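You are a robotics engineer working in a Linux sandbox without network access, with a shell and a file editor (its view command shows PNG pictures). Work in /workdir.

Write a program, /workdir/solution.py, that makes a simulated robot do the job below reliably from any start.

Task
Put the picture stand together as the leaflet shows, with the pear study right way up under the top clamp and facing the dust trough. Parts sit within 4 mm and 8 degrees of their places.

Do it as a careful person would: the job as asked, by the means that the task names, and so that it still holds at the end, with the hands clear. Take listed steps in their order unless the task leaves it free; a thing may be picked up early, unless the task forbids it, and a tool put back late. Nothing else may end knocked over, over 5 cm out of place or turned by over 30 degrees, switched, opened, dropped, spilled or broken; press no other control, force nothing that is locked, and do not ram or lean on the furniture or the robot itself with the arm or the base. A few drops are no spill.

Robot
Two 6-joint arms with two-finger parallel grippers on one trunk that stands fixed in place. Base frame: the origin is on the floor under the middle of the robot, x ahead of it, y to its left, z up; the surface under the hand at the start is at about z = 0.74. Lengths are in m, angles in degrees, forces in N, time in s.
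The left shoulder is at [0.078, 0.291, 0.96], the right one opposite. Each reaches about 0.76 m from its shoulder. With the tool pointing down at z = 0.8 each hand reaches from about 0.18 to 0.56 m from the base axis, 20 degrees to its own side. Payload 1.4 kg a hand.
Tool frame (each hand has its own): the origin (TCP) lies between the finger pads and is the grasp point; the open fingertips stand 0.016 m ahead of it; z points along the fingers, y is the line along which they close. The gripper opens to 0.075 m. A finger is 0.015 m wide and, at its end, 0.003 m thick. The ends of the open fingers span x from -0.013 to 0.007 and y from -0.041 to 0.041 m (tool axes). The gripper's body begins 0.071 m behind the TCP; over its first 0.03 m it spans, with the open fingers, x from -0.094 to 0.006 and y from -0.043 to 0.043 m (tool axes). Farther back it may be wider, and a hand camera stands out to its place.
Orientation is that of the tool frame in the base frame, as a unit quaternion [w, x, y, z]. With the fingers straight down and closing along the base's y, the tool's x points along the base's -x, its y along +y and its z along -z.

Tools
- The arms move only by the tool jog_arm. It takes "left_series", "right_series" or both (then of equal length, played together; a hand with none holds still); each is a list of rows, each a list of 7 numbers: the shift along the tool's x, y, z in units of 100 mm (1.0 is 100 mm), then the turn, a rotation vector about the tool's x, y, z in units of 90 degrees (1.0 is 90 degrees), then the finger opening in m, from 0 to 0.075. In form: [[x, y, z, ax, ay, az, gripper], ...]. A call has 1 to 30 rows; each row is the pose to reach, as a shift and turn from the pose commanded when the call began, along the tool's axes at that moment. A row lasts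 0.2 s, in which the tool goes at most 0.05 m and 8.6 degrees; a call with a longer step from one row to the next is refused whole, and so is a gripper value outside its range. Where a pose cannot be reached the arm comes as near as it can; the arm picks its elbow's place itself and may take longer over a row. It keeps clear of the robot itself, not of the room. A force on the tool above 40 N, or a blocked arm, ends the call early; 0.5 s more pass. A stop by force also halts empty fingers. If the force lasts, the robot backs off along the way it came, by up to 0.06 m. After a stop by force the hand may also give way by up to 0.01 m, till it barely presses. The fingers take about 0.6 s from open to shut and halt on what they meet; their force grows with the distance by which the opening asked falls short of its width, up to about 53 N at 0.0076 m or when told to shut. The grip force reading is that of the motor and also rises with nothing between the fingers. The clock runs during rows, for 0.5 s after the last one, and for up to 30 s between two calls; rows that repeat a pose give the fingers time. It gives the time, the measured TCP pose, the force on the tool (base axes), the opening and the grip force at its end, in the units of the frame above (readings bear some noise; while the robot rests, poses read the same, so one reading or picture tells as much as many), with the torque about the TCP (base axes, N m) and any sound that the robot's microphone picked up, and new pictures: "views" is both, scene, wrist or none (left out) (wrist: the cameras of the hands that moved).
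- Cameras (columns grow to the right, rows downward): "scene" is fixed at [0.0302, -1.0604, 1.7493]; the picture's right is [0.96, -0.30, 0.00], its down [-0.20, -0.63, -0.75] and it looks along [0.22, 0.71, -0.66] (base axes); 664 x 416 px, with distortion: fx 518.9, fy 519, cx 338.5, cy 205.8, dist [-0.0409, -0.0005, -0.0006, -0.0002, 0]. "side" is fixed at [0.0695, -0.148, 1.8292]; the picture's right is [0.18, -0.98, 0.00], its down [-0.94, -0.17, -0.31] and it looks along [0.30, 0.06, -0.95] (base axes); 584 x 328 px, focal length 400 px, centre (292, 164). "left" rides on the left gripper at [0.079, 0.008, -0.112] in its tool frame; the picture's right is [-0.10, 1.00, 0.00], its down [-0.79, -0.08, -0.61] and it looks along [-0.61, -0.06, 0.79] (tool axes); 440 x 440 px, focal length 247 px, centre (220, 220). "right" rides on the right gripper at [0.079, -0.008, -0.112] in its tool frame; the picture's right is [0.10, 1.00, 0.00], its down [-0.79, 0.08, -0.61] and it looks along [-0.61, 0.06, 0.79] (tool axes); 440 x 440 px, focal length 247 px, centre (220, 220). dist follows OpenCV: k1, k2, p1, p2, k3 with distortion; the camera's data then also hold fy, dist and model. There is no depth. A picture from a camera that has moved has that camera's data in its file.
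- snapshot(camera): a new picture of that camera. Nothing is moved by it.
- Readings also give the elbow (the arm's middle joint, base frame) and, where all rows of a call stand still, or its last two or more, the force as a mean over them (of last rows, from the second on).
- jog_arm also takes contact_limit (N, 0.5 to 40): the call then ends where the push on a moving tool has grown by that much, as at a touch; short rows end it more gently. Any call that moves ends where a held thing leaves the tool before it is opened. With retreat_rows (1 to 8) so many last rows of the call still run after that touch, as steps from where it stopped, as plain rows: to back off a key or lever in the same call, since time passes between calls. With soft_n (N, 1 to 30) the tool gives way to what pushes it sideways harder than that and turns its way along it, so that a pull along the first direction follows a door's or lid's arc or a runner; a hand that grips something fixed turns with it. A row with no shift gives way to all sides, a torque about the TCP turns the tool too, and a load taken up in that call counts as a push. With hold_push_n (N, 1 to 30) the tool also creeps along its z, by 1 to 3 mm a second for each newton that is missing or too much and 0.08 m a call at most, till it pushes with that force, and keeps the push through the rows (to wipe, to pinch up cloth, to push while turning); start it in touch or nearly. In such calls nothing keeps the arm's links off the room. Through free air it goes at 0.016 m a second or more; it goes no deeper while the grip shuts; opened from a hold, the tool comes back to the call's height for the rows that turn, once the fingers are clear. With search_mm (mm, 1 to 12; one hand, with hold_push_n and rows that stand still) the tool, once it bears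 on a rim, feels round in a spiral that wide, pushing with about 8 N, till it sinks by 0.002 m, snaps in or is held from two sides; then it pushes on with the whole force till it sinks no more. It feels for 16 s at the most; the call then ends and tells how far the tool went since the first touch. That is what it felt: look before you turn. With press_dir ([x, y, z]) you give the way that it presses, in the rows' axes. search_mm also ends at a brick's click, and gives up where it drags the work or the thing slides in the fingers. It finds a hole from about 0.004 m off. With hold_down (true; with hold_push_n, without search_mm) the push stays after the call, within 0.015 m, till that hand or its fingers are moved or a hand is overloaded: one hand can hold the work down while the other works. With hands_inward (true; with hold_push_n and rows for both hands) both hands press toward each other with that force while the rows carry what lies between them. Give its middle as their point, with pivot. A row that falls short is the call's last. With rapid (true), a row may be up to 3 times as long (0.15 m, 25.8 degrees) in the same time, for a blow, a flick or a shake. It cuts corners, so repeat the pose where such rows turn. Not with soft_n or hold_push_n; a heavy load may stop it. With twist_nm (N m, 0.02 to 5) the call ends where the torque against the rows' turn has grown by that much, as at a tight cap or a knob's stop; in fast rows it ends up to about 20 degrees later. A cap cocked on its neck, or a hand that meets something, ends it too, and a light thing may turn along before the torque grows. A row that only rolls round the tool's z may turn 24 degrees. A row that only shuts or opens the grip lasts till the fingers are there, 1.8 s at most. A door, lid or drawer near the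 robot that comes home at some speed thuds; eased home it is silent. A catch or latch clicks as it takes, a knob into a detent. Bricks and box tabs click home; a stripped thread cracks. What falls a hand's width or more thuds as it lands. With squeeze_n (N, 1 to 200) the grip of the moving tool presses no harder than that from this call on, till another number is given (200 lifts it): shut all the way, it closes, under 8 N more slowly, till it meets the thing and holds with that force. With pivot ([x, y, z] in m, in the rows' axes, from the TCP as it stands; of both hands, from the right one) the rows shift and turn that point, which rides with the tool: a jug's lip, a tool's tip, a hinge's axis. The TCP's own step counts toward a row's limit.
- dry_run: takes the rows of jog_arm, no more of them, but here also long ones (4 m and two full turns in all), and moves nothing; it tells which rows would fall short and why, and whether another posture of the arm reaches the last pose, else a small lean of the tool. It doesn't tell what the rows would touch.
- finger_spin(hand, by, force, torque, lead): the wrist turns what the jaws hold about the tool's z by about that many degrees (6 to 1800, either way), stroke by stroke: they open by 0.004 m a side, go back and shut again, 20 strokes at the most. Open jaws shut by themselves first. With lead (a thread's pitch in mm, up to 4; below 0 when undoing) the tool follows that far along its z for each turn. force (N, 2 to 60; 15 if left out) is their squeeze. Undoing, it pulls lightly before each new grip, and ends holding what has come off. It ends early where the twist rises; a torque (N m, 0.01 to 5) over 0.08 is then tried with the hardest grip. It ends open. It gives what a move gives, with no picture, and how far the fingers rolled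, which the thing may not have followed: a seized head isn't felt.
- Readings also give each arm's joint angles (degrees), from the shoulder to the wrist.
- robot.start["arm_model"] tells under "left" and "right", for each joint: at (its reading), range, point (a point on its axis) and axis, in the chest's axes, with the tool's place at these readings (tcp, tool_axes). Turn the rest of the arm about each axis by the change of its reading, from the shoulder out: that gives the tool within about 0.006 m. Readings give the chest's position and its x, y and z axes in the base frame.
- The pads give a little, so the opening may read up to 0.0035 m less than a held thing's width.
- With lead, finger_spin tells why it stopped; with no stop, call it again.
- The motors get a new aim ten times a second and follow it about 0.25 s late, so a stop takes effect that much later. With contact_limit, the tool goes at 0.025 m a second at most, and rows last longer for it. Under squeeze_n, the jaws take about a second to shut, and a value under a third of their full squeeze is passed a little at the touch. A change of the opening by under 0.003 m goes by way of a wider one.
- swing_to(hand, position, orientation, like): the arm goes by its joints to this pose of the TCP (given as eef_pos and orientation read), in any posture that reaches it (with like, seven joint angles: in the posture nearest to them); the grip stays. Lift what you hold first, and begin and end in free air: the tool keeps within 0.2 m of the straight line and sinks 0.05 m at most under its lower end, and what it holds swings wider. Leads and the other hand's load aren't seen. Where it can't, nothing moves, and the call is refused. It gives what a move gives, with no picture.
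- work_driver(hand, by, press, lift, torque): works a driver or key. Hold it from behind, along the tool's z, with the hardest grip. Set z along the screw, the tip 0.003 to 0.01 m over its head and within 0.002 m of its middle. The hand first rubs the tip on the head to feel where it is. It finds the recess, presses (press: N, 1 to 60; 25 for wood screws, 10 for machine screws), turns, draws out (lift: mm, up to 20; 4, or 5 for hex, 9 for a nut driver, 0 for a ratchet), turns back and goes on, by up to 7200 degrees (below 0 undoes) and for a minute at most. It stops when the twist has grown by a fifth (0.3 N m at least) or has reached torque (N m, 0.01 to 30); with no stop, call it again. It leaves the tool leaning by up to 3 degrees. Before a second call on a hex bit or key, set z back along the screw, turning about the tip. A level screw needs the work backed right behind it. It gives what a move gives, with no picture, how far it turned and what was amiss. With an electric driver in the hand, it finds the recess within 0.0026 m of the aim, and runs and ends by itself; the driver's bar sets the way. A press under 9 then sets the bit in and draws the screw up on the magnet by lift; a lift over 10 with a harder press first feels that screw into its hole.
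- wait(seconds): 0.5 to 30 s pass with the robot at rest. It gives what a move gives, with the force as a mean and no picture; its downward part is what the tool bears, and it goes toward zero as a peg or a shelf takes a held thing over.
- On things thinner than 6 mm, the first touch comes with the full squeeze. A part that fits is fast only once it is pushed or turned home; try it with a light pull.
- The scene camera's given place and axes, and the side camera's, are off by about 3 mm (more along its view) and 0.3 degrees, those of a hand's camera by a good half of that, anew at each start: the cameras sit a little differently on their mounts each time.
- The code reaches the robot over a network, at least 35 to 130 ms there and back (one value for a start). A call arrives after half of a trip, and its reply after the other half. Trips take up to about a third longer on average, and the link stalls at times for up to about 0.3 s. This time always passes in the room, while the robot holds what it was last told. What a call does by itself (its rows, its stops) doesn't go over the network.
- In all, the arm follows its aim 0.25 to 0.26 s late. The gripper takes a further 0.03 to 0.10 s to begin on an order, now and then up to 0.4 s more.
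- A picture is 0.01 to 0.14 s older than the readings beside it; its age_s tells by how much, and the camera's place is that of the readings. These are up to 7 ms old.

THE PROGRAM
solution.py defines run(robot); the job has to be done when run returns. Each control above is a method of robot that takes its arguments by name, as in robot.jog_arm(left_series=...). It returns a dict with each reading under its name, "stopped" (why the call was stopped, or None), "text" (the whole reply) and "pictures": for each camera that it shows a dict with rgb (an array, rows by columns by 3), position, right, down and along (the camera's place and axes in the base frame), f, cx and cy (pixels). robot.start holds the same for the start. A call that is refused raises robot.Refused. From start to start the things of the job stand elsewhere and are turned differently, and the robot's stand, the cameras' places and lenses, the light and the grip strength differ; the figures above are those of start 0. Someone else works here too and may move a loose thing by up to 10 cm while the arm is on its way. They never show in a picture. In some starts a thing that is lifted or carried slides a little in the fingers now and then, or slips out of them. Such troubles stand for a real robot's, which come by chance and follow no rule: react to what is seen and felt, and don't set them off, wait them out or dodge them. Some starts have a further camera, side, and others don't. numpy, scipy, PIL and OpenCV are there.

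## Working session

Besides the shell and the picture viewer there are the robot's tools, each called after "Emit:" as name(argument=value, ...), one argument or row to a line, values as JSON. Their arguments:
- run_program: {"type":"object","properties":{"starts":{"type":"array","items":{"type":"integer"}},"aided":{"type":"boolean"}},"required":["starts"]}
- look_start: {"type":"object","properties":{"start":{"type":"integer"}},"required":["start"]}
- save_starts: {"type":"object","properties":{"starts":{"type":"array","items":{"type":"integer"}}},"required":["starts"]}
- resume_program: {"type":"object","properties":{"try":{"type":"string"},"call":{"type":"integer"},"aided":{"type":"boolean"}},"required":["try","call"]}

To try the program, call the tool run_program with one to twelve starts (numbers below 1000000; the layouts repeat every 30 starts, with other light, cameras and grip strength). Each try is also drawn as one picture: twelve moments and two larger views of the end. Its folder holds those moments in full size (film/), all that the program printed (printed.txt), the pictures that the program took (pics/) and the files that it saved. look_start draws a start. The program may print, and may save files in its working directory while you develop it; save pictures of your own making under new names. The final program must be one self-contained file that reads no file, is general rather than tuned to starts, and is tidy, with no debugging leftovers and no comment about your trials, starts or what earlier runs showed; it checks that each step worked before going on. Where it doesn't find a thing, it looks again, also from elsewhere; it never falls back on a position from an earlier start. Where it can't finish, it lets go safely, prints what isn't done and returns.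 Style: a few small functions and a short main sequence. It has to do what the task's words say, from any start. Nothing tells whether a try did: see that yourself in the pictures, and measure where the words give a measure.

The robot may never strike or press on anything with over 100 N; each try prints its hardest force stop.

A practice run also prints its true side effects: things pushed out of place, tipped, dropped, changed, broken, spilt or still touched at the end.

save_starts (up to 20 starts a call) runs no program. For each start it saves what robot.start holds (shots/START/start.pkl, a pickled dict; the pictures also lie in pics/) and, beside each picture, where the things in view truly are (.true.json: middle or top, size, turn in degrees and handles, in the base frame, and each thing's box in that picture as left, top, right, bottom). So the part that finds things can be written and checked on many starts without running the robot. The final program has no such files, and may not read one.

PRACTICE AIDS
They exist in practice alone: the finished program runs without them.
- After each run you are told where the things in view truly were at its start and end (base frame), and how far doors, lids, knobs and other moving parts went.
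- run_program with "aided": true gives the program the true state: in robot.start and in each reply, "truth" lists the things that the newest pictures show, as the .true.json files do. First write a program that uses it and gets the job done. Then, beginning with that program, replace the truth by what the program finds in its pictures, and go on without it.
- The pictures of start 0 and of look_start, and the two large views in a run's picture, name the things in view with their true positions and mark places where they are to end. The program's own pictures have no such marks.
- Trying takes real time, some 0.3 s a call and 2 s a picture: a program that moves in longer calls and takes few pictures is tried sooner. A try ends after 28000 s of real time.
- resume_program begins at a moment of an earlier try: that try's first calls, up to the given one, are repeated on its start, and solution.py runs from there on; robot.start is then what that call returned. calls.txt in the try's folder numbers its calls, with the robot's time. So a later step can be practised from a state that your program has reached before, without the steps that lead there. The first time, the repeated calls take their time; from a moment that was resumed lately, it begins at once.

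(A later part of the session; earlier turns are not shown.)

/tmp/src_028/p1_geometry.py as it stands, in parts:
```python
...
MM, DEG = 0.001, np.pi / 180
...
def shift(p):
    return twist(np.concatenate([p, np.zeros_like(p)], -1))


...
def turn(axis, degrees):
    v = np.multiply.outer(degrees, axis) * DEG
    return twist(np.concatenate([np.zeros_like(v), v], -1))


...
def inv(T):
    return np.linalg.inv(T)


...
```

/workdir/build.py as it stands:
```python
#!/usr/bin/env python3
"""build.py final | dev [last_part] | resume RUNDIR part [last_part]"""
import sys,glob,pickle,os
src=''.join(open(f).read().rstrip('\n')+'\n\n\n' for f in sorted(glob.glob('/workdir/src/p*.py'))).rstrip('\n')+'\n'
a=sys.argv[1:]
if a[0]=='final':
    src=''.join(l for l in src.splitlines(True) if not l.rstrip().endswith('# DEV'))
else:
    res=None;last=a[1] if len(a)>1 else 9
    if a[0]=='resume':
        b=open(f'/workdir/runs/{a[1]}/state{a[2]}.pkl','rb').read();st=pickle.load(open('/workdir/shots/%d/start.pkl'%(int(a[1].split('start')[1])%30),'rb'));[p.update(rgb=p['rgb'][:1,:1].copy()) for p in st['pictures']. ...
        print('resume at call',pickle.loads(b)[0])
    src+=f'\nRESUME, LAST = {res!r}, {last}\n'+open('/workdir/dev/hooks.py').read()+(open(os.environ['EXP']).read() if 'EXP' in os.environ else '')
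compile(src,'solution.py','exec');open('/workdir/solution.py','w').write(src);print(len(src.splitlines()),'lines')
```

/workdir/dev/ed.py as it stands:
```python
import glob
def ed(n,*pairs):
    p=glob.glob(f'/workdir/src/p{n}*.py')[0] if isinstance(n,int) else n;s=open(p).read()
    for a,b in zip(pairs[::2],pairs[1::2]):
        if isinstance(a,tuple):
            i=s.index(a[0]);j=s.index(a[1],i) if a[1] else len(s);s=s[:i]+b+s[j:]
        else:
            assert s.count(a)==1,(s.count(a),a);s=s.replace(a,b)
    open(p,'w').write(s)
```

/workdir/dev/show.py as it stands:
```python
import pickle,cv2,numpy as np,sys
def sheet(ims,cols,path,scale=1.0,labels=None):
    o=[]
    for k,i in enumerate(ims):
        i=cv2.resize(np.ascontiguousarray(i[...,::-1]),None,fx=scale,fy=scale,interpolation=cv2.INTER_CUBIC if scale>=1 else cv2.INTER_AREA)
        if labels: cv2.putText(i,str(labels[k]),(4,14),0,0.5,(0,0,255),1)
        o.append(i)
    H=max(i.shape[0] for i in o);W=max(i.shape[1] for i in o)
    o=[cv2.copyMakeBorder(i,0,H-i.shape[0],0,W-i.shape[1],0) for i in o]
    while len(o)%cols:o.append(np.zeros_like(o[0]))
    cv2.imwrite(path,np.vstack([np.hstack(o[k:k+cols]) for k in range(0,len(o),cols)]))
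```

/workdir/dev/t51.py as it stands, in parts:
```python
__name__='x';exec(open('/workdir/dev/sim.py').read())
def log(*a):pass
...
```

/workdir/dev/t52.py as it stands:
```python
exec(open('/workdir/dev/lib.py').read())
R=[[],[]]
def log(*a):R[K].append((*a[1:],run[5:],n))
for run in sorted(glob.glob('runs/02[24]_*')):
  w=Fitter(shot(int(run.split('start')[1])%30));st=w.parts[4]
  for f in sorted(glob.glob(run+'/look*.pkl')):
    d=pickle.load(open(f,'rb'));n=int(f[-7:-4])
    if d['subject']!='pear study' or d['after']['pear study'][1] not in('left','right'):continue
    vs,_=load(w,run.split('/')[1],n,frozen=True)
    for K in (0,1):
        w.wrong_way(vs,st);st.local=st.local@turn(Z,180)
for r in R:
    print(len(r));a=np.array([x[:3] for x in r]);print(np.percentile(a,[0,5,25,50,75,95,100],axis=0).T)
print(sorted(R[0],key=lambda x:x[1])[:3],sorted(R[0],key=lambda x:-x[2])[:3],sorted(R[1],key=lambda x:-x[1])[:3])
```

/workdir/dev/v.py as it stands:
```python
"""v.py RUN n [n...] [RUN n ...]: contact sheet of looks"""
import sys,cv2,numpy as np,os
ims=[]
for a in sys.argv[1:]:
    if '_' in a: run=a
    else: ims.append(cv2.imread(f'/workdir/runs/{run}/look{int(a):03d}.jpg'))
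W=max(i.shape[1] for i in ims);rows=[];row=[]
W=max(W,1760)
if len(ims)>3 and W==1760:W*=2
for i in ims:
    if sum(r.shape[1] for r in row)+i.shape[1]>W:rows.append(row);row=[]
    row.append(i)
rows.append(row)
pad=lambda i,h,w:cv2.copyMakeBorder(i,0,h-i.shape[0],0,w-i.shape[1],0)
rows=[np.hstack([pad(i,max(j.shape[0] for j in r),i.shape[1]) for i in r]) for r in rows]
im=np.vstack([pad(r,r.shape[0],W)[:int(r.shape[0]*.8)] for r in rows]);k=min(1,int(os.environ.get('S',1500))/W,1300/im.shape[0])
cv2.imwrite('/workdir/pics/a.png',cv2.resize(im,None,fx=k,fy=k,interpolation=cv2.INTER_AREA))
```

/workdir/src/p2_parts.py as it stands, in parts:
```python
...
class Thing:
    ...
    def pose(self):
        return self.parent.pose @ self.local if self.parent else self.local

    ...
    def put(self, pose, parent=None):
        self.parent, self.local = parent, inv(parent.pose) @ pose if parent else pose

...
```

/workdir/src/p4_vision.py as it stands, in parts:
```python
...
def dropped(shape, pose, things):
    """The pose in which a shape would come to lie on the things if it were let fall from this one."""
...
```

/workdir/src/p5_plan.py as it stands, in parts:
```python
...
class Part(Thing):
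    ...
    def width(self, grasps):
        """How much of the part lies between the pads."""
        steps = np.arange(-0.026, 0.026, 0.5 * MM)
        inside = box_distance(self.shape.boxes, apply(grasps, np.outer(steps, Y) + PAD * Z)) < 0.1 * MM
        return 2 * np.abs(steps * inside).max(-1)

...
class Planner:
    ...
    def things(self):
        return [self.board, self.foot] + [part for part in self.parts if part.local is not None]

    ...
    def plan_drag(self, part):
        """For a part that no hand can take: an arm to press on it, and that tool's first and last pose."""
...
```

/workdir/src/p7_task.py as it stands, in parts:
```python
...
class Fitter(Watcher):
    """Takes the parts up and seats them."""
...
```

```bash
cd /workdir; cat dev/lib.py | head -70; sed -i 's/\bR=\[\[\],\[\]\]/RES=[[],[]]/; s/R\[K\]/RES[K]/; s/in R:/in RES:/; s/sorted(R\[/sorted(RES[/g' dev/t52.py; time ./py dev/t52.py; cat dev/sim.py; cat dev/hooks.py; cat dev/x_drop.py
```

```text
import sys,pickle,json,glob,time,os;sys.path.insert(0,'/workdir/dev')
from show import sheet
for f in sorted(glob.glob('/workdir/src/p*.py')):exec(compile(open(f).read(),f,'exec'))
np.set_printoptions(precision=2,suppress=True,linewidth=200)
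class R: pass
def shot(s):
    r=R();r.start=pickle.load(open(f'/workdir/shots/{s}/start.pkl','rb'));r.truth={t['name']:t for t in json.load(open(f'/workdir/shots/{s}/pics/000_side.true.json'))['things']};return r
def log(*a):print(*a)
def overlay(view,things,scale=2,shown=None):
    im=cv2.resize(view.rgb.clip(0,255).astype(np.uint8),None,fx=scale,fy=scale,interpolation=cv2.INTER_CUBIC)
    for t in shown or things:
        P,_=view.outline(t,things)
        for u in view.eye.pixels(apply(inv(view.eye.camera),P)):
            cv2.circle(im,(((u+.5)*scale-.5)*16).round().astype(int).tolist(),12,(255,0,0) if t.held else (0,255,0),-1,cv2.LINE_AA,4)
    return im
def describe(g):
    return 'pad%s z%s x%s'%(((g@slide(Z,PAD))[:3,3]*1000).round().astype(int).tolist(),g[:3,2].round(2).tolist(),g[:3,0].round(2).tolist())
from copy import deepcopy
def thaw(w, state):
    nodes = {n.name: n for n in w.arms + [w.scene, w.board, w.foot] + w.parts}
    for name, (d, parent) in state.items():
        if isinstance(nodes[name], Thing): nodes[name].local, nodes[name].parent, nodes[name].grasp = d["local"], nodes.get(parent), d.get("grasp")
        else: nodes[name].__dict__.update(deepcopy(d))
    return nodes
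def keep(*a):pass
def load(w,run,n,when='after',frozen=False):
    d=pickle.load(open(f'/workdir/runs/{run}/look{n:03d}.pkl','rb'));nodes=thaw(w,d[when])
    vs=[View(nodes[e],w.arms,dict(rgb=cv2.imdecode(p,1))) for e,p in d['pics']]
    if frozen:
        for v in vs:v.eye=copy(v.eye)
    return vs,nodes.get(d['subject'])
45
[[622.   837.   908.   942.   963.   980.6  991.  ]
 [  0.32   0.33   0.36   0.38   0.4    0.43   0.45]
 [ -0.82  -0.81  -0.8   -0.77  -0.73  -0.71  -0.67]]
4
[[656.   675.5  753.5  803.   834.25 868.45 877.  ]
 [  0.02   0.02   0.02   0.02   0.02   0.03   0.03]
 [ -0.38  -0.28   0.12   0.31   0.39   0.5    0.53]]
[(853, np.float64(0.32), np.float64(-0.77), '022_start43', 48), (793, np.float64(0.33), np.float64(-0.81), '022_start43', 46), (881, np.float64(0.33), np.float64(-0.71), '022_start53', 49)] [(908, np.float64(0.43), np.float64(-0.67), '022_start37', 45), (915, np.float64(0.41), np.float64(-0.68), '022_start37', 36), (833, np.float64(0.38), np.float64(-0.71), '022_start36', 35)] [(656, np.float64(0.03), np.float64(0.53), '022_start53', 52), (820, np.float64(0.02), np.float64(0.34), '022_start43', 44), (877, np.float64(0.02), np.float64(0.28), '022_start50', 42)]
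"""planning-only simulation: sim.py SEED starts..."""
exec(open('/workdir/dev/lib.py').read())
ERR=[]
for run in sorted(glob.glob('/workdir/runs/0[12][089]_*')):
    f=sorted(glob.glob(run+'/state*.pkl'),key=lambda f:int(f.split('state')[1][:-4]))
    if len(f)>6:
        st=pickle.load(open(f[6],'rb'))[1];ERR+=[st[n][0]['errors'] for n in('left','right')]
out=[]
def log(*a):
    if a[0]=='approach':out.append('P%.1f%s%s'%(a[1],a[2][0],a[5] or ''))
    elif a[0]=='dragged':out.append('DRAG');CUR.put(dropped(CUR.shape,shift(W.plan_drag(CUR)[0][:3,3])@turn(Z,np.arctan2(-CUR.pose[0,1],CUR.pose[1,1])/DEG),W.things[:2]),W.board)
    elif a[0]=='plan_handover':out.append('H%.1f'%a[2])
    elif a[0]=='placing cost' and a[1]<99:out.append('C%.1f'%a[1])
    elif a[0]=='route':out.append('R%.2f'%a[2])
    elif a[0]=='TROUBLE':out.append('!!'+str(a[1]))
    if V:print(*a)
V=os.environ.get('V')
def follow(self,path,push=0,at=0):
    path=np.array(path);o=W.other(self)
    l=leeway(self.links(path),self.opening,o.links(o.q)).min();m=np.minimum(path-self.limits[0],self.limits[1]-path).min()
    if l<-.002:out.append('lee%d'%(l/MM))
    if m<2:out.append('lim%.1f'%m)
    self.q=path[-1]
    if np.ndim(push)==2 and len(path)>20:self.q=self.reach(slide(Z,-.003)@self.true_links(self.q)[3])[0]
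    self.pose=self.true_links(self.q)[3]
    if self.grip:self.opening=self.grip
Arm.follow=follow
def set_grip(self,g):
    self.grip=g;self.opening=g or float(CUR.width(inv(CUR.pose)@self.pose))
Arm.set_grip=set_grip
Fitter.look=Fitter.confirm=Fitter.check_facing=lambda *a,**k:[]
Fitter.find=lambda s,**k:s.overview()
Fitter.check_seat=lambda s,a,p:s.watch(a,[edge_points([p])],a.pose)
_print=print
def print(*a,**k):
    if not str(a[0]).startswith(('Looking','Not done')):_print(*a,**k)
def setup(s,seed):
    global W
    rng=np.random.default_rng([s,seed]);r=shot(s%30);W=Fitter(r);T=r.truth
    W.board.put(shift(np.r_[T['picture stand work board']['centre'][:2],.75]))
    for k,n in((2,'grooved ledge'),(3,'dust trough'),(5,'top clamp')):
        p=W.parts[k];p.put(dropped(p.shape,shift(np.array(T[n]['centre']))@turn(Z,T[n]['yaw']+90),W.things[:2]),W.board)
    for a in W.arms:
        a.errors=ERR[rng.integers(len(ERR))].copy();a.errors[[0,4]]*=rng.choice([-1,1],(2,6));a.q=PARKED;a.pose=a.true_links(a.q)[3]
if __name__=='__main__':
  for s in map(int,sys.argv[2:]):
    setup(s,int(sys.argv[1]));t=time.time();out.clear()
    for k,CUR in enumerate(W.parts):
        if str(k) in os.environ.get('P','012345'):
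            out.append('|')
            try:W.fit(CUR)
            except Trouble as e:out.append('FAIL');W.finish()
        CUR.put(W.seat(CUR,CUR.pose),W.foot)
    print(s,'%ds'%(time.time()-t),' '.join(out)[:260],flush=True)


# ================================================================ development hooks
import pickle, time, traceback, os, sys, types
from copy import deepcopy
np.set_printoptions(precision=1, suppress=True, linewidth=220, floatmode="fixed")
STATE = dict(n=0, calls=0, clock=0.0, pics=[], t0=time.time(), cpu0=time.process_time())


def log(*a):
    def f(x):
        if isinstance(x, np.ndarray) and x.size and np.abs(x).max() <= 1 and x.dtype.kind == "f" and (np.round(x, 2) == x).all():
            return np.array2string(x, precision=2)
        return round(float(x), 4) if isinstance(x, (float, np.floating)) else x
    print(f"[{STATE['calls']} {STATE['clock']:.0f}s]", *map(f, a), flush=True, file=STATE.setdefault("file", None) or STATE.__setitem__("file", open("log.txt", "w")) or STATE["file"])


def describe(g):
    return 'pad%s z%s x%s' % (((g @ slide(Z, PAD))[:3, 3] * 1000).round().astype(int).tolist(), g[:3, 2].round(2).tolist(), g[:3, 0].round(2).tolist())


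def overlay(view, things, subject=None, scale=2):
    im = cv2.resize(view.rgb.clip(0, 255).astype(np.uint8), None, fx=scale, fy=scale, interpolation=cv2.INTER_CUBIC)
    for t in things:
        P, _ = view.outline(t, things)
        for u in view.eye.pixels(apply(inv(view.eye.camera), P)):
            cv2.circle(im, (((u + .5) * scale - .5) * 16).round().astype(int).tolist(), 12, (255, 0, 0) if t is subject else (0, 255, 0), -1, cv2.LINE_AA, 4)
    return im


def freeze(w):
    plain = lambda o: {k: deepcopy(v) for k, v in o.__dict__.items() if k not in ("robot", "shape", "parent", "grasps", "pair")}
    nodes = w.arms + [w.scene, w.board, w.foot] + w.parts
    return {n.name: (plain(n), getattr(getattr(n, "parent", None), "name", None)) for n in nodes}


def thaw(w, state, keys=None):
    nodes = {n.name: n for n in w.arms + [w.scene, w.board, w.foot] + w.parts}
    for name, (d, parent) in state.items():
        if isinstance(nodes[name], Thing):
            nodes[name].local, nodes[name].parent, nodes[name].grasp = d["local"], nodes.get(parent), d.get("grasp")
            nodes[name].source = d.get("source")
        else:
            nodes[name].__dict__.update(deepcopy(d))


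def keep(w, views, subject=None):
    STATE["n"] += 1
    ims = [overlay(v, w.things, subject) for v in views]
    H = max(i.shape[0] for i in ims)
    im = np.hstack([cv2.copyMakeBorder(i, 0, H - i.shape[0], 0, 0, 0) for i in ims])
    cv2.imwrite(f"look{STATE['n']:03d}.jpg", im[..., ::-1], [cv2.IMWRITE_JPEG_QUALITY, 85])
    pics = [(v.eye.name, cv2.imencode(".png", v.rgb.clip(0, 255).round().astype(np.uint8))[1]) for v in views]
    pickle.dump(dict(before=STATE.get("before"), after=freeze(w), pics=pics, subject=subject and subject.name), open(f"look{STATE['n']:03d}.pkl", "wb"))
    log("look", STATE["n"], [v.eye.name for v in views], subject and subject.local is not None and (subject.name, [round(float(support([v], w.things, [subject])), 2) for v in views]))


class Logged:
    def __init__(self, robot):
        self.robot, self.start = robot, pickle.loads(RESUME[2]) if RESUME else robot.start
        self.Refused = robot.Refused

    def __getattr__(self, name):
        def call(**kw):
            r = getattr(self.robot, name)(**kw)
            STATE["calls"] += 1
            STATE["clock"] = r.get("clock", STATE["clock"])
            if name in ("jog_arm", "wait"): STATE["reply"] = r
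            if r.get("stopped"):
                log("STOPPED", r["stopped"])
            for line in r["text"].splitlines():
                if not line.startswith(("left_", "right_", "clock", "chest", "truth", "left joints allow", "right joints allow", "stopped in")) and name not in ("snapshot", "dry_run"):
                    log("SOUND  ", line[:300])
            return r
        return call


_send = Arm.send
def send(self, aims, **o):
    try:
        _send(self, aims, **o)
    finally:
        r = STATE["reply"]
        STATE.setdefault("moves", []).append((STATE["calls"], self.name, self.solve(self.aim)[0], self.q.copy(), np.r_[r[self.name + "_ft_force"], r[self.name + "_wrist_torque"]], self.opening))
Arm.send = send

_photograph = Watcher.photograph
def photograph(self, eyes):
    views = _photograph(self, eyes)
    STATE["before"] = freeze(self)
    return views
Watcher.photograph = photograph

_fit = Fitter.fit
def fit(self, part):
    if self.parts.index(part) <= LAST:
        return _fit(self, part)
Fitter.fit = fit

_step = Fitter.step
def step(self, part):
    log("=========", part.name, "state", STATE["calls"], "real", int(time.time() - STATE["t0"]))
    pickle.dump((STATE["calls"], freeze(self)), open(f"state{STATE['calls']}.pkl", "wb"))
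    return _step(self, part)
Fitter.step = step

_recover = Fitter.recover
def recover(self, part):
    STATE["troubles"] = STATE.get("troubles", 0) + 1
    pickle.dump((STATE["calls"], freeze(self)), open(f"state{STATE['calls']}.pkl", "wb"))
    assert STATE["troubles"] < 5, "too many troubles"
    try:
        return _recover(self, part)
    except Trouble as e:
        log("TROUBLE in recover", e); raise
Fitter.recover = recover

_survey = Watcher.survey
def survey(self):
    if not RESUME:
        return _survey(self)
    STATE["calls"], state = pickle.loads(RESUME[0])
    thaw(self, state)
Watcher.survey = survey

_run = run
def run(robot):
    try:
        _run(Logged(robot))
    except Exception:
        log(traceback.format_exc()[-1500:]); print('CRASH', traceback.format_exc()[-120:])
    log("end rss", __import__("resource").getrusage(0).ru_maxrss // 1000, "cpu", time.process_time() - STATE["cpu0"], "real", time.time() - STATE["t0"])
    pickle.dump(STATE.get("moves"), open("moves.pkl", "wb"))
ONLY = ("right upright", "left upright", "dust trough")
LEFT = dict.fromkeys(ONLY, 1)
_fit2 = Fitter.fit
def fit(self, part):
    STATE["troubles"] = 0
    if part.name in ONLY:
        try:
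            _fit2(self, part)
        except (Trouble, AssertionError) as e:
            log("TROUBLE GAVEUP", e)
            if part.held: raise
            self.parts[self.parts.index(part)].parent = self.scenery[1]
Fitter.fit = fit
Fitter.inspect = Fitter.finish = lambda self: None
_travel = Watcher.travel
def travel(self, arm, q):
    part = next((p for p in self.parts if p.parent is arm), None)
    if part and LEFT.get(part.name):
        LEFT[part.name] -= 1
        path = self.route(arm, q); rng = np.random.default_rng(int(abs(arm.q[0]) * 1e4))
        arm.follow(path[:rng.integers(len(path) // 4 + 1, len(path))])
        arm.set_grip(min(arm.opening + .02, .075)); arm.set_grip(0)
        raise Trouble("FORCED DROP")
    _travel(self, arm, q)
Watcher.travel = travel
_print = print
def print(*a, **k):
    if k: _print(*a, **k)
real	0m14.874s
user	0m12.760s
sys	0m1.534s
```

```bash
cd /workdir/dev; cat simall; ../py - <<'E'
from ed import ed
ed('/workdir/dev/sim.py', "Fitter.look=Fitter.confirm=Fitter.check_facing=lambda *a,**k:[]", "Fitter.look=Fitter.confirm=lambda *a,**k:[]\nFitter.wrong_way=lambda *a:None\npresence=lambda *a:1",
 "CUR.put(dropped(CUR.shape,shift(W.plan_drag(CUR)[0][:3,3])@turn(Z,np.arctan2(-CUR.pose[0,1],CUR.pose[1,1])/DEG),W.things[:2]),W.board)", "CUR.put(dropped(CUR.shape,shift(a[1]*MM)@CUR.pose,W.things[:2]),W.board)")
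E
cd ..; time (./py dev/sim.py 1 8 21 3 & ./py dev/sim.py 2 8 21 5; wait)
```

```text
#!/bin/bash
cd /workdir; ./py dev/sim.py $1 $(seq 0 2 29) > /tmp/a 2>&1 & ./py dev/sim.py $1 $(seq 1 2 29) > /tmp/b 2>&1; wait; sort -n /tmp/a /tmp/b
8 31s | P2.4r C1.7 | P2.2l C1.7 | P10.9l H9.0 H5.5 C3.5 | P2.8r C2.2 | P3.9r C2.9 | P3.5r C1.9
21 27s | P2.3r C1.7 | P2.3l C1.7 | P9.4r H5.5 C3.5 | P2.8r C2.3 | P4.3r C3.4 | P3.9r C3.6 lim1.9
8 65s | P2.5r C1.7 | P2.2l C1.6 | P20.4r-12 !!the fingers missed the ledge lim-2.3 lim-2.0 P21.2r-12 !!the fingers missed the ledge P21.8r-12 !!the fingers missed the ledge P22.3r-12 !!the fingers missed the ledge P22.5r-12 !!the fingers missed the ledge lim-1.4 lim
5 30s | P2.4r C1.7 | P2.2l C1.6 | P7.9r H5.0 C3.5 | P2.8r C2.2 | P4.2r C3.1 | P4.5l C2.6
21 30s | P2.3r C1.8 | P2.3r C1.6 | P12.4l H8.3 H5.6 C3.6 | P2.8r C2.3 | P4.5r C3.5 | P4.0r C3.6 lim1.8
3 35s | P2.7r C2.2 | P2.2l C1.7 | P8.4r H5.5 C3.7 | P2.8r C2.3 | P17.1r H9.0 H4.9 C3.0 | P9.7l H5.3 C3.6
real	2m14.364s
user	3m32.326s
sys	0m9.818s
```

```bash
cd /workdir/dev; ../py - <<'E'
from ed import ed
ed('/workdir/dev/sim.py', "self.opening=g or float(CUR.width(inv(CUR.pose)@self.pose))", "self.opening=g or float(CUR.width(min(CUR.grasps,key=lambda G:np.abs(G-inv(CUR.pose)@self.pose)[:3].dot([1,1,1,30]).sum())))")
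E
cd ..; ./build.py dev; ./py dev/sim.py 2 8
```

```text
1686 lines
8 30s | P2.4r C1.7 | P2.2l C1.7 | P10.9l H9.0 H5.5 C3.5 | P2.8r C2.2 | P3.9r C2.9 | P3.5r C1.9
```

Emit:
run_program(
  starts=[70,71,72,73,74,75,76,77,81,98],
  aided=true,
)

```text
start 70: the program ran to its end; ended at 1049 s after 761 calls; force stops 0; side effects: none; picture: runs/029_start70/film.png
truly, at the start (base frame, m): square upright middle [0.518, 0.06, 0.864], turned -90.0 degrees; square upright middle [0.518, -0.03, 0.864], turned -90.0 degrees; grooved ledge middle [0.295, -0.049, 0.767], turned -85.0 degrees; small pear study middle [0.493, -0.515, 0.819], turned -90.0 degrees; top clamp middle [0.413, 0.01, 0.768], turned -90.0 degrees; dust trough middle [0.372, -0.568, 0.761], turned -113.0 degrees; stand foot middle [0.433, -0.25, 0.779], turned -90.0 degrees; picture stand work board middle [0.413, -0.25, 0.76], turned -90.0 degrees; leaflet middle [0.689, -0.243, 0.873], turned -91.0 degrees
truly, at the end (base frame, m): square upright middle [0.463, -0.165, 0.882], turned -90.0 degrees; square upright middle [0.463, -0.335, 0.882], turned -90.0 degrees; grooved ledge middle [0.453, -0.25, 0.818], turned -90.0 degrees; small pear study middle [0.441, -0.249, 0.883], turned -90.0 degrees; top clamp middle [0.454, -0.249, 0.949], turned -90.0 degrees; dust trough middle [0.394, -0.249, 0.776], turned 90.0 degrees; picture stand work board middle [0.413, -0.25, 0.76], turned -90.0 degrees; stand foot middle [0.433, -0.25, 0.779], turned -90.0 degrees
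Looking again: the ledge is not where it should be.
Looking again: stopped in row 11 (left hand): the held thing left the tool; the commanded pose is now the measured one.

start 71: the program ran to its end; ended at 959 s after 692 calls; force stops 0; side effects: none; picture: runs/029_start71/film.png
truly, at the start (base frame, m): square upright middle [0.518, 0.11, 0.864], turned -90.0 degrees; square upright middle [0.518, 0.02, 0.864], turned -90.0 degrees; grooved ledge middle [0.322, 0.102, 0.766], turned 82.0 degrees; small pear study middle [0.493, -0.465, 0.819], turned -90.0 degrees; top clamp middle [0.443, 0.103, 0.766], turned 81.0 degrees; dust trough middle [0.346, -0.445, 0.761], turned -25.0 degrees; picture stand work board middle [0.413, -0.2, 0.76], turned -90.0 degrees; stand foot middle [0.433, -0.2, 0.779], turned -90.0 degrees
truly, at the end (base frame, m): square upright middle [0.463, -0.114, 0.882], turned -90.0 degrees; square upright middle [0.463, -0.284, 0.882], turned -90.0 degrees; grooved ledge middle [0.453, -0.199, 0.818], turned -90.0 degrees; small pear study middle [0.44, -0.198, 0.883], turned -90.0 degrees; top clamp middle [0.454, -0.197, 0.949], turned -90.0 degrees; dust trough middle [0.396, -0.2, 0.776], turned 90.0 degrees
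Looking again: the ledge has slid far in the fingers.

start 72: the program ran to its end; ended at 860 s after 615 calls; force stops 0; side effects: none; picture: runs/029_start72/film.png
truly, at the start (base frame, m): square upright middle [0.518, 0.21, 0.864], turned -90.0 degrees; square upright middle [0.518, 0.12, 0.864], turned -90.0 degrees; grooved ledge middle [0.349, 0.189, 0.767], turned -91.0 degrees; small pear study middle [0.493, -0.365, 0.819], turned -90.0 degrees; top clamp middle [0.413, 0.16, 0.768], turned -90.0 degrees; dust trough middle [0.309, -0.358, 0.761], turned -172.0 degrees; picture stand work board middle [0.413, -0.1, 0.76], turned -90.0 degrees; stand foot middle [0.433, -0.1, 0.779], turned -90.0 degrees
truly, at the end (base frame, m): square upright middle [0.463, -0.014, 0.882], turned -90.0 degrees; square upright middle [0.463, -0.184, 0.882], turned -90.0 degrees; grooved ledge middle [0.453, -0.1, 0.818], turned -90.0 degrees; small pear study middle [0.44, -0.099, 0.883], turned -90.0 degrees; top clamp middle [0.454, -0.097, 0.949], turned -90.0 degrees; dust trough middle [0.394, -0.1, 0.776], turned -90.0 degrees
Looking again: the dust trough is not where it should be.

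start 73: the program ran to its end; ended at 977 s after 758 calls; force stops 0; side effects: none; picture: runs/029_start73/film.png
truly, at the start (base frame, m): square upright middle [0.568, 0.11, 0.864], turned -90.0 degrees; square upright middle [0.568, 0.02, 0.864], turned -90.0 degrees; grooved ledge middle [0.348, 0.099, 0.766], turned 103.0 degrees; small pear study middle [0.543, -0.465, 0.819], turned -90.0 degrees; top clamp middle [0.463, 0.06, 0.768], turned -90.0 degrees; dust trough middle [0.298, -0.411, 0.758], turned -97.0 degrees; stand foot middle [0.483, -0.2, 0.779], turned -90.0 degrees; picture stand work board middle [0.463, -0.2, 0.76], turned -90.0 degrees
truly, at the end (base frame, m): square upright middle [0.514, -0.115, 0.882], turned -90.0 degrees; square upright middle [0.513, -0.285, 0.882], turned -90.0 degrees; grooved ledge middle [0.504, -0.199, 0.818], turned -90.0 degrees; small pear study middle [0.491, -0.198, 0.883], turned -90.0 degrees; top clamp middle [0.504, -0.199, 0.949], turned -90.0 degrees; dust trough middle [0.445, -0.199, 0.776], turned -90.0 degrees

start 74: the program ran to its end; ended at 939 s after 675 calls; force stops 0; side effects: none; picture: runs/029_start74/film.png
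truly, at the start (base frame, m): square upright middle [0.518, 0.16, 0.864], turned -90.0 degrees; square upright middle [0.518, 0.07, 0.864], turned -90.0 degrees; grooved ledge middle [0.313, 0.11, 0.768], turned -90.0 degrees; small pear study middle [0.493, -0.415, 0.819], turned -90.0 degrees; top clamp middle [0.413, 0.11, 0.768], turned -90.0 degrees; dust trough middle [0.281, -0.268, 0.761], turned -93.0 degrees; stand foot middle [0.433, -0.15, 0.779], turned -90.0 degrees; picture stand work board middle [0.413, -0.15, 0.76], turned -90.0 degrees
truly, at the end (base frame, m): square upright middle [0.464, -0.065, 0.882], turned -90.0 degrees; square upright middle [0.464, -0.234, 0.882], turned -90.0 degrees; grooved ledge middle [0.454, -0.149, 0.818], turned -90.0 degrees; small pear study middle [0.442, -0.148, 0.883], turned -90.0 degrees; top clamp middle [0.456, -0.149, 0.949], turned -90.0 degrees; dust trough middle [0.396, -0.149, 0.776], turned -90.0 degrees

start 75: the program ran to its end; ended at 1120 s after 723 calls; force stops 0; side effects: none; picture: runs/029_start75/film.png
truly, at the start (base frame, m): square upright middle [0.568, 0.06, 0.864], turned -90.0 degrees; square upright middle [0.568, -0.03, 0.864], turned -90.0 degrees; grooved ledge middle [0.363, 0.01, 0.768], turned -90.0 degrees; small pear study middle [0.543, -0.515, 0.819], turned -90.0 degrees; top clamp middle [0.463, 0.01, 0.768], turned -90.0 degrees; dust trough middle [0.385, -0.484, 0.761], turned -46.0 degrees; stand foot middle [0.483, -0.25, 0.779], turned -90.0 degrees; picture stand work board middle [0.463, -0.25, 0.76], turned -90.0 degrees
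truly, at the end (base frame, m): square upright middle [0.513, -0.165, 0.882], turned -90.0 degrees; square upright middle [0.513, -0.335, 0.882], turned -90.0 degrees; grooved ledge middle [0.504, -0.25, 0.818], turned -90.0 degrees; small pear study middle [0.543, -0.515, 0.819], turned -90.0 degrees; top clamp middle [0.464, 0.007, 0.768], turned -90.0 degrees; dust trough middle [0.444, -0.249, 0.776], turned 90.0 degrees; stand foot middle [0.483, -0.25, 0.779], turned -90.0 degrees; picture stand work board middle [0.463, -0.25, 0.76], turned -90.0 degrees; leaflet middle [0.778, -0.265, 0.873], turned -91.0 degrees
Looking again: a straight move is out of reach.
Looking again: the pear study is not where it should be.
Looking again: the pear study is not where it should be.
Looking again: something keeps the fingers off the pear study.
Looking again: the pear study is not where it should be.
CRASH    assert STATE["troubles"] < 5, "too many troubles"
           ^^^^^^^^^^^^^^^^^^^^^
AssertionError: too many troubles

start 76: the program ran to its end; ended at 882 s after 618 calls; force stops 0; side effects: none; picture: runs/029_start76/film.png
truly, at the start (base frame, m): square upright middle [0.518, 0.26, 0.864], turned -90.0 degrees; square upright middle [0.518, 0.17, 0.864], turned -90.0 degrees; grooved ledge middle [0.258, -0.029, 0.759], turned -82.0 degrees; small pear study middle [0.493, -0.315, 0.819], turned -90.0 degrees; top clamp middle [0.413, 0.21, 0.768], turned -90.0 degrees; dust trough middle [0.306, -0.33, 0.761], turned 74.0 degrees; stand foot middle [0.433, -0.05, 0.779], turned -90.0 degrees; picture stand work board middle [0.413, -0.05, 0.76], turned -90.0 degrees
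truly, at the end (base frame, m): square upright middle [0.463, 0.036, 0.882], turned -90.0 degrees; square upright middle [0.463, -0.134, 0.882], turned -90.0 degrees; grooved ledge middle [0.453, -0.049, 0.818], turned -90.0 degrees; small pear study middle [0.44, -0.049, 0.883], turned -90.0 degrees; top clamp middle [0.454, -0.048, 0.949], turned -90.0 degrees; dust trough middle [0.395, -0.049, 0.776], turned 90.0 degrees

start 77: the program ran to its end; ended at 979 s after 709 calls; force stops 0; side effects: none; picture: runs/029_start77/film.png
truly, at the start (base frame, m): square upright middle [0.568, 0.21, 0.864], turned -90.0 degrees; square upright middle [0.568, 0.12, 0.864], turned -90.0 degrees; grooved ledge middle [0.334, 0.118, 0.766], turned -69.0 degrees; small pear study middle [0.543, -0.365, 0.819], turned -90.0 degrees; top clamp middle [0.463, 0.16, 0.768], turned -90.0 degrees; dust trough middle [0.401, -0.442, 0.761], turned 147.0 degrees; picture stand work board middle [0.463, -0.1, 0.76], turned -90.0 degrees; stand foot middle [0.483, -0.1, 0.779], turned -90.0 degrees
truly, at the end (base frame, m): square upright middle [0.512, -0.013, 0.882], turned -90.0 degrees; square upright middle [0.512, -0.183, 0.882], turned -90.0 degrees; grooved ledge middle [0.503, -0.099, 0.818], turned -90.0 degrees; small pear study middle [0.49, -0.098, 0.883], turned -90.0 degrees; top clamp middle [0.502, -0.097, 0.949], turned -90.0 degrees; dust trough middle [0.444, -0.1, 0.776], turned -90.0 degrees
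Looking again: the dust trough is not where it should be.
Looking again: the right arm may not go there.

start 81: the program ran to its end; ended at 871 s after 688 calls; force stops 0; side effects: none; picture: runs/029_start81/film.png
truly, at the start (base frame, m): square upright middle [0.518, 0.06, 0.864], turned -90.0 degrees; square upright middle [0.518, -0.03, 0.864], turned -90.0 degrees; grooved ledge middle [0.245, -0.101, 0.756], turned 90.0 degrees; small pear study middle [0.493, -0.515, 0.819], turned -90.0 degrees; top clamp middle [0.413, 0.01, 0.768], turned -90.0 degrees; dust trough middle [0.293, -0.576, 0.761], turned -114.0 degrees; picture stand work board middle [0.413, -0.25, 0.76], turned -90.0 degrees; stand foot middle [0.433, -0.25, 0.779], turned -90.0 degrees
truly, at the end (base frame, m): square upright middle [0.464, -0.164, 0.882], turned -90.0 degrees; square upright middle [0.463, -0.334, 0.882], turned -90.0 degrees; grooved ledge middle [0.453, -0.25, 0.818], turned -90.0 degrees; small pear study middle [0.441, -0.249, 0.883], turned -90.0 degrees; top clamp middle [0.454, -0.249, 0.949], turned -90.0 degrees; dust trough middle [0.394, -0.25, 0.776], turned 90.0 degrees; picture stand work board middle [0.413, -0.25, 0.76], turned -90.0 degrees; stand foot middle [0.433, -0.25, 0.779], turned -90.0 degrees

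start 98: the program ran to its end; ended at 977 s after 600 calls; force stops 0; side effects: none; picture: runs/029_start98/film.png
truly, at the start (base frame, m): square upright middle [0.518, 0.21, 0.864], turned -90.0 degrees; square upright middle [0.518, 0.12, 0.864], turned -90.0 degrees; grooved ledge middle [0.239, 0.153, 0.756], turned -87.0 degrees; small pear study middle [0.493, -0.365, 0.819], turned -90.0 degrees; top clamp middle [0.413, 0.16, 0.768], turned -90.0 degrees; dust trough middle [0.31, -0.415, 0.761], turned -113.0 degrees; picture stand work board middle [0.413, -0.1, 0.76], turned -90.0 degrees; stand foot middle [0.433, -0.1, 0.779], turned -90.0 degrees
truly, at the end (base frame, m): square upright middle [0.463, -0.015, 0.882], turned -90.0 degrees; square upright middle [0.463, -0.185, 0.882], turned -90.0 degrees; grooved ledge middle [0.186, 0.137, 0.75], turned -89.0 degrees; small pear study middle [0.493, -0.365, 0.819], turned -90.0 degrees; top clamp middle [0.413, 0.16, 0.768], turned -90.0 degrees; dust trough middle [0.31, -0.415, 0.761], turned -113.0 degrees; stand foot middle [0.433, -0.1, 0.779], turned -90.0 degrees; picture stand work board middle [0.413, -0.1, 0.76], turned -90.0 degrees; leaflet middle [0.735, -0.112, 0.873], turned -97.0 degrees
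Looking again: the ledge is not where it should be.
Looking again: the ledge is not where it should be.
Looking again: the ledge is not where it should be.
Looking again: the ledge is not where it should be.
Looking again: the ledge is not where it should be.
CRASH    assert STATE["troubles"] < 5, "too many troubles"
           ^^^^^^^^^^^^^^^^^^^^^
AssertionError: too many troubles
```

```bash
cd /workdir; cp -r src /tmp/src_029; grep -n "=====\|TROUBLE" runs/029_start75/log.txt | cut -c1-150; grep -n "=====\|TROUBLE" runs/029_start98/log.txt | cut -c1-150; cat dev/l
```

```text
17:[36 62s] ========= right upright state 36 real 170
32:[62 124s] ========= right upright state 62 real 247
66:[112 184s] ========= left upright state 112 real 371
81:[142 228s] ========= left upright state 142 real 437
115:[190 287s] ========= ledge state 190 real 564
135:[229 342s] ========= ledge state 229 real 646
149:[260 390s] ========= ledge state 260 real 726
189:[312 454s] ========= dust trough state 312 real 865
204:[346 505s] ========= dust trough state 346 real 929
238:[396 571s] ========= pear study state 396 real 1041
245:[411 600s] TROUBLE a straight move is out of reach
259:[455 663s] ========= pear study state 455 real 1150
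266:[468 692s] TROUBLE the pear study is not where it should be
280:[516 762s] ========= pear study state 516 real 1261
287:[531 793s] TROUBLE the pear study is not where it should be
328:[631 969s] ========= pear study state 631 real 1514
336:[660 1010s] TROUBLE something keeps the fingers off the pear study
351:[708 1076s] ========= pear study state 708 real 1647
358:[723 1119s] TROUBLE the pear study is not where it should be
17:[30 41s] ========= right upright state 30 real 135
32:[60 103s] ========= right upright state 60 real 217
66:[114 170s] ========= left upright state 114 real 348
81:[146 213s] ========= left upright state 146 real 414
138:[221 285s] ========= ledge state 221 real 579
145:[238 323s] TROUBLE the ledge is not where it should be
172:[314 439s] ========= ledge state 314 real 795
179:[327 479s] TROUBLE the ledge is not where it should be
207:[401 595s] ========= ledge state 401 real 1006
214:[414 634s] TROUBLE the ledge is not where it should be
255:[524 834s] ========= ledge state 524 real 1323
262:[539 880s] TROUBLE the ledge is not where it should be
275:[585 944s] ========= ledge state 585 real 1448
282:[600 976s] TROUBLE the ledge is not where it should be
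#!/bin/bash
# l RUN from [to] : log without orient lines
awk -v a="$2" -v b="${3:-99999}" '{n=substr($1,2)+0; if(n>=a&&n<=b)print}' /workdir/runs/$1/log.txt | grep -vE "${X:-orient|match|before look}" | cut -c1-${W:-150}
```

```bash
cd /workdir; X="zzz" W=170 dev/l 029_start75 396 412;  X="orient|look" W=170 dev/l 029_start75 412 730; echo; X="zzz" W=170 dev/l 029_start98 221 240;  X="orient|look" W=190 dev/l 029_start98 240 600
```

```text
[396 571s] orient left [0.73] [ 0.6 -0.3  0.2  0.1 -0.3 -0.0]
[396 571s] orient right [0.65 0.65 0.65 0.66] [-0.8 -0.5  0.3  0.0 -0.0 -0.1]
[396 571s] match [(106, 0.66)]
[396 571s] look 33 ['left', 'right'] ('dust trough', [0.65, 0.64])
[396 571s] seated 1 0.74 [ 1.1  1.5 -0.2  0.0 -2.2 -0.1] foot [19.8  0.4 -1.3 -0.2  0.1  0.0]
[396 571s] ========= pear study state 396 real 1041
[396 571s] approach 7.8 right pad[0, 20, 43] z[0.0, -0.26, -0.97] x[-0.0, 0.97, -0.26] lean 0
[411 600s] orient left [0.00 0.00 0.00 0.00] [ 0.0  0.0  0.0 -0.0  0.0  0.0]
[411 600s] orient right [0.48 0.48 0.48 0.48] [ 1.2 -3.6  0.4  0.7  0.4 -0.1]
[411 600s] match [(19, 0.69), (24, 0.75)]
[411 600s] look 34 ['left', 'right'] ('pear study', [0.0, 0.75])
[411 600s] presence pear study 0.56
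[411 600s] TROUBLE a straight move is out of reach
[455 663s] presence [('foot', 0.7), (' study', 0.24), (' clamp', 0.57)]
[455 663s] identify pear study [('study', 79, 0.66), ('study', 79, 0.66)] [ 377.3   31.8  770.2  133.7    0.1 -120.4]
[455 663s] ========= pear study state 455 real 1150
[455 663s] approach 31.0 left pad[0, -75, -25] z[-0.0, 1.0, -0.0] x[-0.0, 0.0, 1.0] lean -20
[468 692s] match [(3, 0.46), (18, 0.51)]
[468 692s] presence pear study 0.31
[468 692s] TROUBLE the pear study is not where it should be
[516 762s] presence [('foot', 0.71), (' study', 0.29), (' clamp', 0.62)]
[516 762s] identify pear study [('study', 53, 0.63), ('study', 40, 0.62)] [381.7  20.4 755.2  -0.6  63.1  -0.4]
[516 762s] ========= pear study state 516 real 1261
[516 762s] approach 52.4 left pad[0, 88, 50] z[0.0, -0.97, 0.26] x[0.0, -0.26, -0.97] lean -28
[531 793s] match [(23, 0.55), (17, 0.52)]
[531 793s] presence pear study 0.38
[531 793s] TROUBLE the pear study is not where it should be
[577 860s] presence [('foot', 0.69), (' study', 0.24), (' clamp', 0.61)]
[577 860s] identify pear study [('study', 43, 0.58), ('study', 42, 0.58)] [ 378.0   35.3  764.5 -144.9   -1.0  105.9]
[603 907s] presence [('foot', 0.7), (' study', 0.22), (' clamp', 0.45)]
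[603 907s] identify top clamp [('clamp', 215, 0.89), ('clamp', 105, 0.63)] [465.6  15.8 766.8  -0.2   0.8   0.0]
[603 907s] identify pear study [('study', 72, 0.56), ('study', 63, 0.55)] [ 467.0 -295.0  805.2    0.4   66.9    0.8]
[631 969s] presence [('foot', 0.7), (' study', 0.24), (' clamp', 0.75)]
[631 969s] identify pear study [('study', 100, 0.71), ('study', 92, 0.69)] [ 380.0   44.0  757.7 -129.5   -3.3  121.9]
[631 969s] ========= pear study state 631 real 1514
[631 969s] approach 57.2 left pad[0, -88, -50] z[-0.0, 0.97, -0.26] x[-0.0, 0.26, 0.97] lean -28
[644 998s] match [(-14, 0.39), (12, 0.5)]
[644 998s] presence pear study 0.44
[660 1010s] grasp error [-6.4  0.8 -8.0  0.5 -1.1 -0.6]
[660 1010s] TROUBLE something keeps the fingers off the pear study
[708 1076s] presence [('foot', 0.64), (' study', 0.43), (' clamp', 0.41)]
[708 1076s] identify top clamp [('clamp', 188, 0.88), ('clamp', 99, 0.72)] [465.9  12.7 767.3   0.0   0.8  -0.1]
[708 1076s] identify pear study [('study', 73, 0.64), ('study', 70, 0.63)] [ 378.2   33.4  767.8 -143.7   -0.7  107.6]
[708 1076s] ========= pear study state 708 real 1647
[708 1076s] approach 27.6 left pad[0, -75, -50] z[-0.0, 0.97, -0.26] x[-0.0, 0.26, 0.97] lean -10
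[723 1119s] match [(18, 0.52), (26, 0.55)]
[723 1119s] presence pear study 0.31
[723 1119s] TROUBLE the pear study is not where it should be
[723 1119s] Traceback (most recent call last):
[723 1119s] end rss 573 cpu 162.7554 real 1689.7968

[221 285s] orient left [0.73] [ 1.0  0.1  1.3 -0.3 -0.1  0.2]
[221 285s] orient right [0.82] [-0.8  0.6 -2.2 -0.1  0.0  0.1]
[221 285s] match [(89, 0.82)]
[221 285s] look 21 ['left', 'right'] ('left upright', [0.82, 0.73])
[221 285s] seated 1 0.9 [ 0.2  0.4 -1.4 -0.1  0.2  0.6] foot [20.1 -0.2 -0.7 -0.0 -0.3 -0.0]
[221 285s] ========= ledge state 221 real 579
[221 285s] approach 17.4 right pad[0, -95, 7] z[0.0, -0.0, -1.0] x[0.0, -1.0, 0.0] lean 6
[238 323s] orient left [0.75] [ 0.6 -1.3  0.7 -0.1  0.0  0.2]
[238 323s] orient right [0.58 0.57 0.59 0.57] [ 2.6 -2.2  0.3  0.1  0.6  0.3]
[238 323s] match [(-60, 0.34), (-13, 0.43)]
[238 323s] look 22 ['left', 'right'] ('ledge', [0.43, 0.38])
[238 323s] presence ledge 0.16
[238 323s] TROUBLE the ledge is not where it should be
[284 385s] presence [('foot', 0.74), ('ledge', 0.17), ('trough', 0.53), (' clamp', 0.63)]
[284 385s] identify ledge [('ledge', 26, 0.47), ('ledge', -1, 0.45)] [373.2 -98.4 779.1  -0.5  -3.5  -0.4]
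[314 439s] presence [('foot', 0.75), ('ledge', 0.13), ('trough', 0.63), (' clamp', 0.74)]
[314 439s] identify ledge [('ledge', 108, 0.64), ('ledge', 46, 0.53)] [ 454.0 -356.3  789.7 -156.3   -0.4   88.7]
[314 439s] ========= ledge state 314 real 795
[314 439s] approach 8.2 right pad[-20, 0, 0] z[0.97, 0.26, -0.0] x[0.26, -0.97, 0.0] lean 0
[327 479s] match [(26, 0.51), (40, 0.54)]
[327 479s] presence ledge 0.34
[327 479s] TROUBLE the ledge is not where it should be
[371 534s] presence [('foot', 0.77), ('ledge', 0.29), ('trough', 0.43), (' clamp', 0.7)]
[371 534s] identify dust trough [('rough', 203, 0.79), ('rough', 52, 0.5)] [ 302.1 -409.9  760.6    1.1    0.9  -23.2]
[371 534s] identify ledge [('ledge', 76, 0.52), ('ledge', 11, 0.46)] [372.8 -79.6 780.7  -1.1  -5.7  -0.4]
[401 595s] presence [('foot', 0.8), ('ledge', 0.35), ('trough', 0.53), (' clamp', 0.67)]
[401 595s] identify ledge [('ledge', 99, 0.64), ('ledge', 53, 0.54)] [ 462.4 -353.0  783.7    0.4   68.3    0.6]
[401 595s] ========= ledge state 401 real 1006
[401 595s] approach 8.5 right pad[-20, 0, 0] z[1.0, -0.0, 0.0] x[0.0, 1.0, -0.0] lean 0
[414 634s] match [(6, 0.47), (19, 0.51)]
[414 634s] presence ledge 0.3
[414 634s] TROUBLE the ledge is not where it should be
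[458 692s] presence [('foot', 0.79), ('ledge', 0.22), ('trough', 0.57), (' clamp', 0.72)]
[458 692s] identify ledge [('ledge', 21, 0.5), ('ledge', 13, 0.5)] [ 482.8 -359.3  818.4   -0.6   -2.4   -1.1]
[490 746s] presence [('foot', 0.8), ('ledge', 0.32), ('trough', 0.46), (' clamp', 0.62)]
[490 746s] identify dust trough [('rough', 216, 0.8), ('rough', 98, 0.62)] [ 302.3 -409.7  760.3    1.1   -1.4  156.8]
[490 746s] identify ledge [('ledge', 171, 0.76), ('ledge', 135, 0.79)] [179.3 142.7 750.3   0.0  -1.0   1.0]
[524 834s] presence [('foot', 0.78), ('ledge', 0.29), ('trough', 0.66), (' clamp', 0.67)]
[524 834s] identify ledge [('ledge', 86, 0.61), ('ledge', 67, 0.57)] [ 469.1 -343.1  775.7    0.1 -104.1   -0.2]
[524 834s] ========= ledge state 524 real 1323
[524 834s] approach 30.7 right pad[20, 95, 0] z[-0.97, -0.26, 0.0] x[-0.26, 0.97, -0.0] lean -12
[539 880s] match [(25, 0.5), (41, 0.53)]
[539 880s] presence ledge 0.33
[539 880s] TROUBLE the ledge is not where it should be
[583 942s] SOUND   row 10: the arm would meet the robot's body; short by 0.009 m and 1.0 degrees; no clear posture reaches the last pose from here; it does with the tool turned by [1.0, 15.0
[585 944s] presence [('foot', 0.76), ('ledge', 0.35), ('trough', 0.58), (' clamp', 0.67)]
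[585 944s] identify ledge [('ledge', 35, 0.49), ('ledge', 20, 0.47)] [372.2 -77.4 779.5   0.2  -0.9  -0.1]
[585 944s] ========= ledge state 585 real 1448
[585 944s] approach 33.4 right pad[20, 95, 0] z[-0.97, -0.26, 0.0] x[-0.26, 0.97, -0.0] lean -12
[600 976s] match [(37, 0.54), (17, 0.51)]
[600 976s] presence ledge 0.33
[600 976s] TROUBLE the ledge is not where it should be
[600 976s] Traceback (most recent call last):
[600 976s] end rss 489 cpu 212.1411 real 1481.4924
```

```bash
cd /workdir; grep "look " runs/029_start98/log.txt | grep -v "before\|after" | sed -n 22,60p | cut -c1-60 | tr '\n' ';'; S=1500 ./py dev/v.py 029_start98 22 23 24 25 26 27
```

```text
[238 323s] look 22 ['left', 'right'] ('ledge', [0.43, 0.38]);[264 358s] look 23 ['left'] None;[268 362s] look 24 ['left'] None;[278 377s] look 25 ['right'] None;[282 384s] look 26 ['right'] None;[284 385s] look 27 ['scene'] None;[284 385s] look 28 ['left', 'left', 'right', 'right', 'scene;[294 411s] look 29 ['left'] None;[298 415s] look 30 ['left'] None;[308 431s] look 31 ['right'] None;[312 437s] look 32 ['right'] None;[314 439s] look 33 ['scene'] None;[314 439s] look 34 ['left', 'left', 'right', 'right', 'scene;[327 479s] look 35 ['left', 'right'] ('ledge', [0.55, 0.57]);[351 509s] look 36 ['left'] None;[355 513s] look 37 ['left'] None;[365 529s] look 38 ['right'] None;[369 532s] look 39 ['right'] None;[371 534s] look 40 ['scene'] None;[371 534s] look 41 ['left', 'left', 'right', 'right', 'scene;[381 564s] look 42 ['left'] None;[385 569s] look 43 ['left'] None;[395 586s] look 44 ['right'] None;[399 594s] look 45 ['right'] None;[401 595s] look 46 ['scene'] None;[401 595s] look 47 ['left', 'left', 'right', 'right', 'scene;[414 634s] look 48 ['left', 'right'] ('ledge', [0.36, 0.6]);[438 664s] look 49 ['left'] None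;[442 668s] look 50 ['left'] None;[452 685s] look 51 ['right'] None;[456 691s] look 52 ['right'] None;[458 692s] look 53 ['scene'] None;[458 692s] look 54 ['left', 'left', 'right', 'right', 'scene;[468 716s] look 55 ['left'] None;[472 720s] look 56 ['left'] None;[484 740s] look 57 ['right'] None;[488 745s] look 58 ['right'] None;[490 746s] look 59 ['scene'] None;[490 746s] look 60 ['left', 'left', 'right', 'right', 'scene;
```

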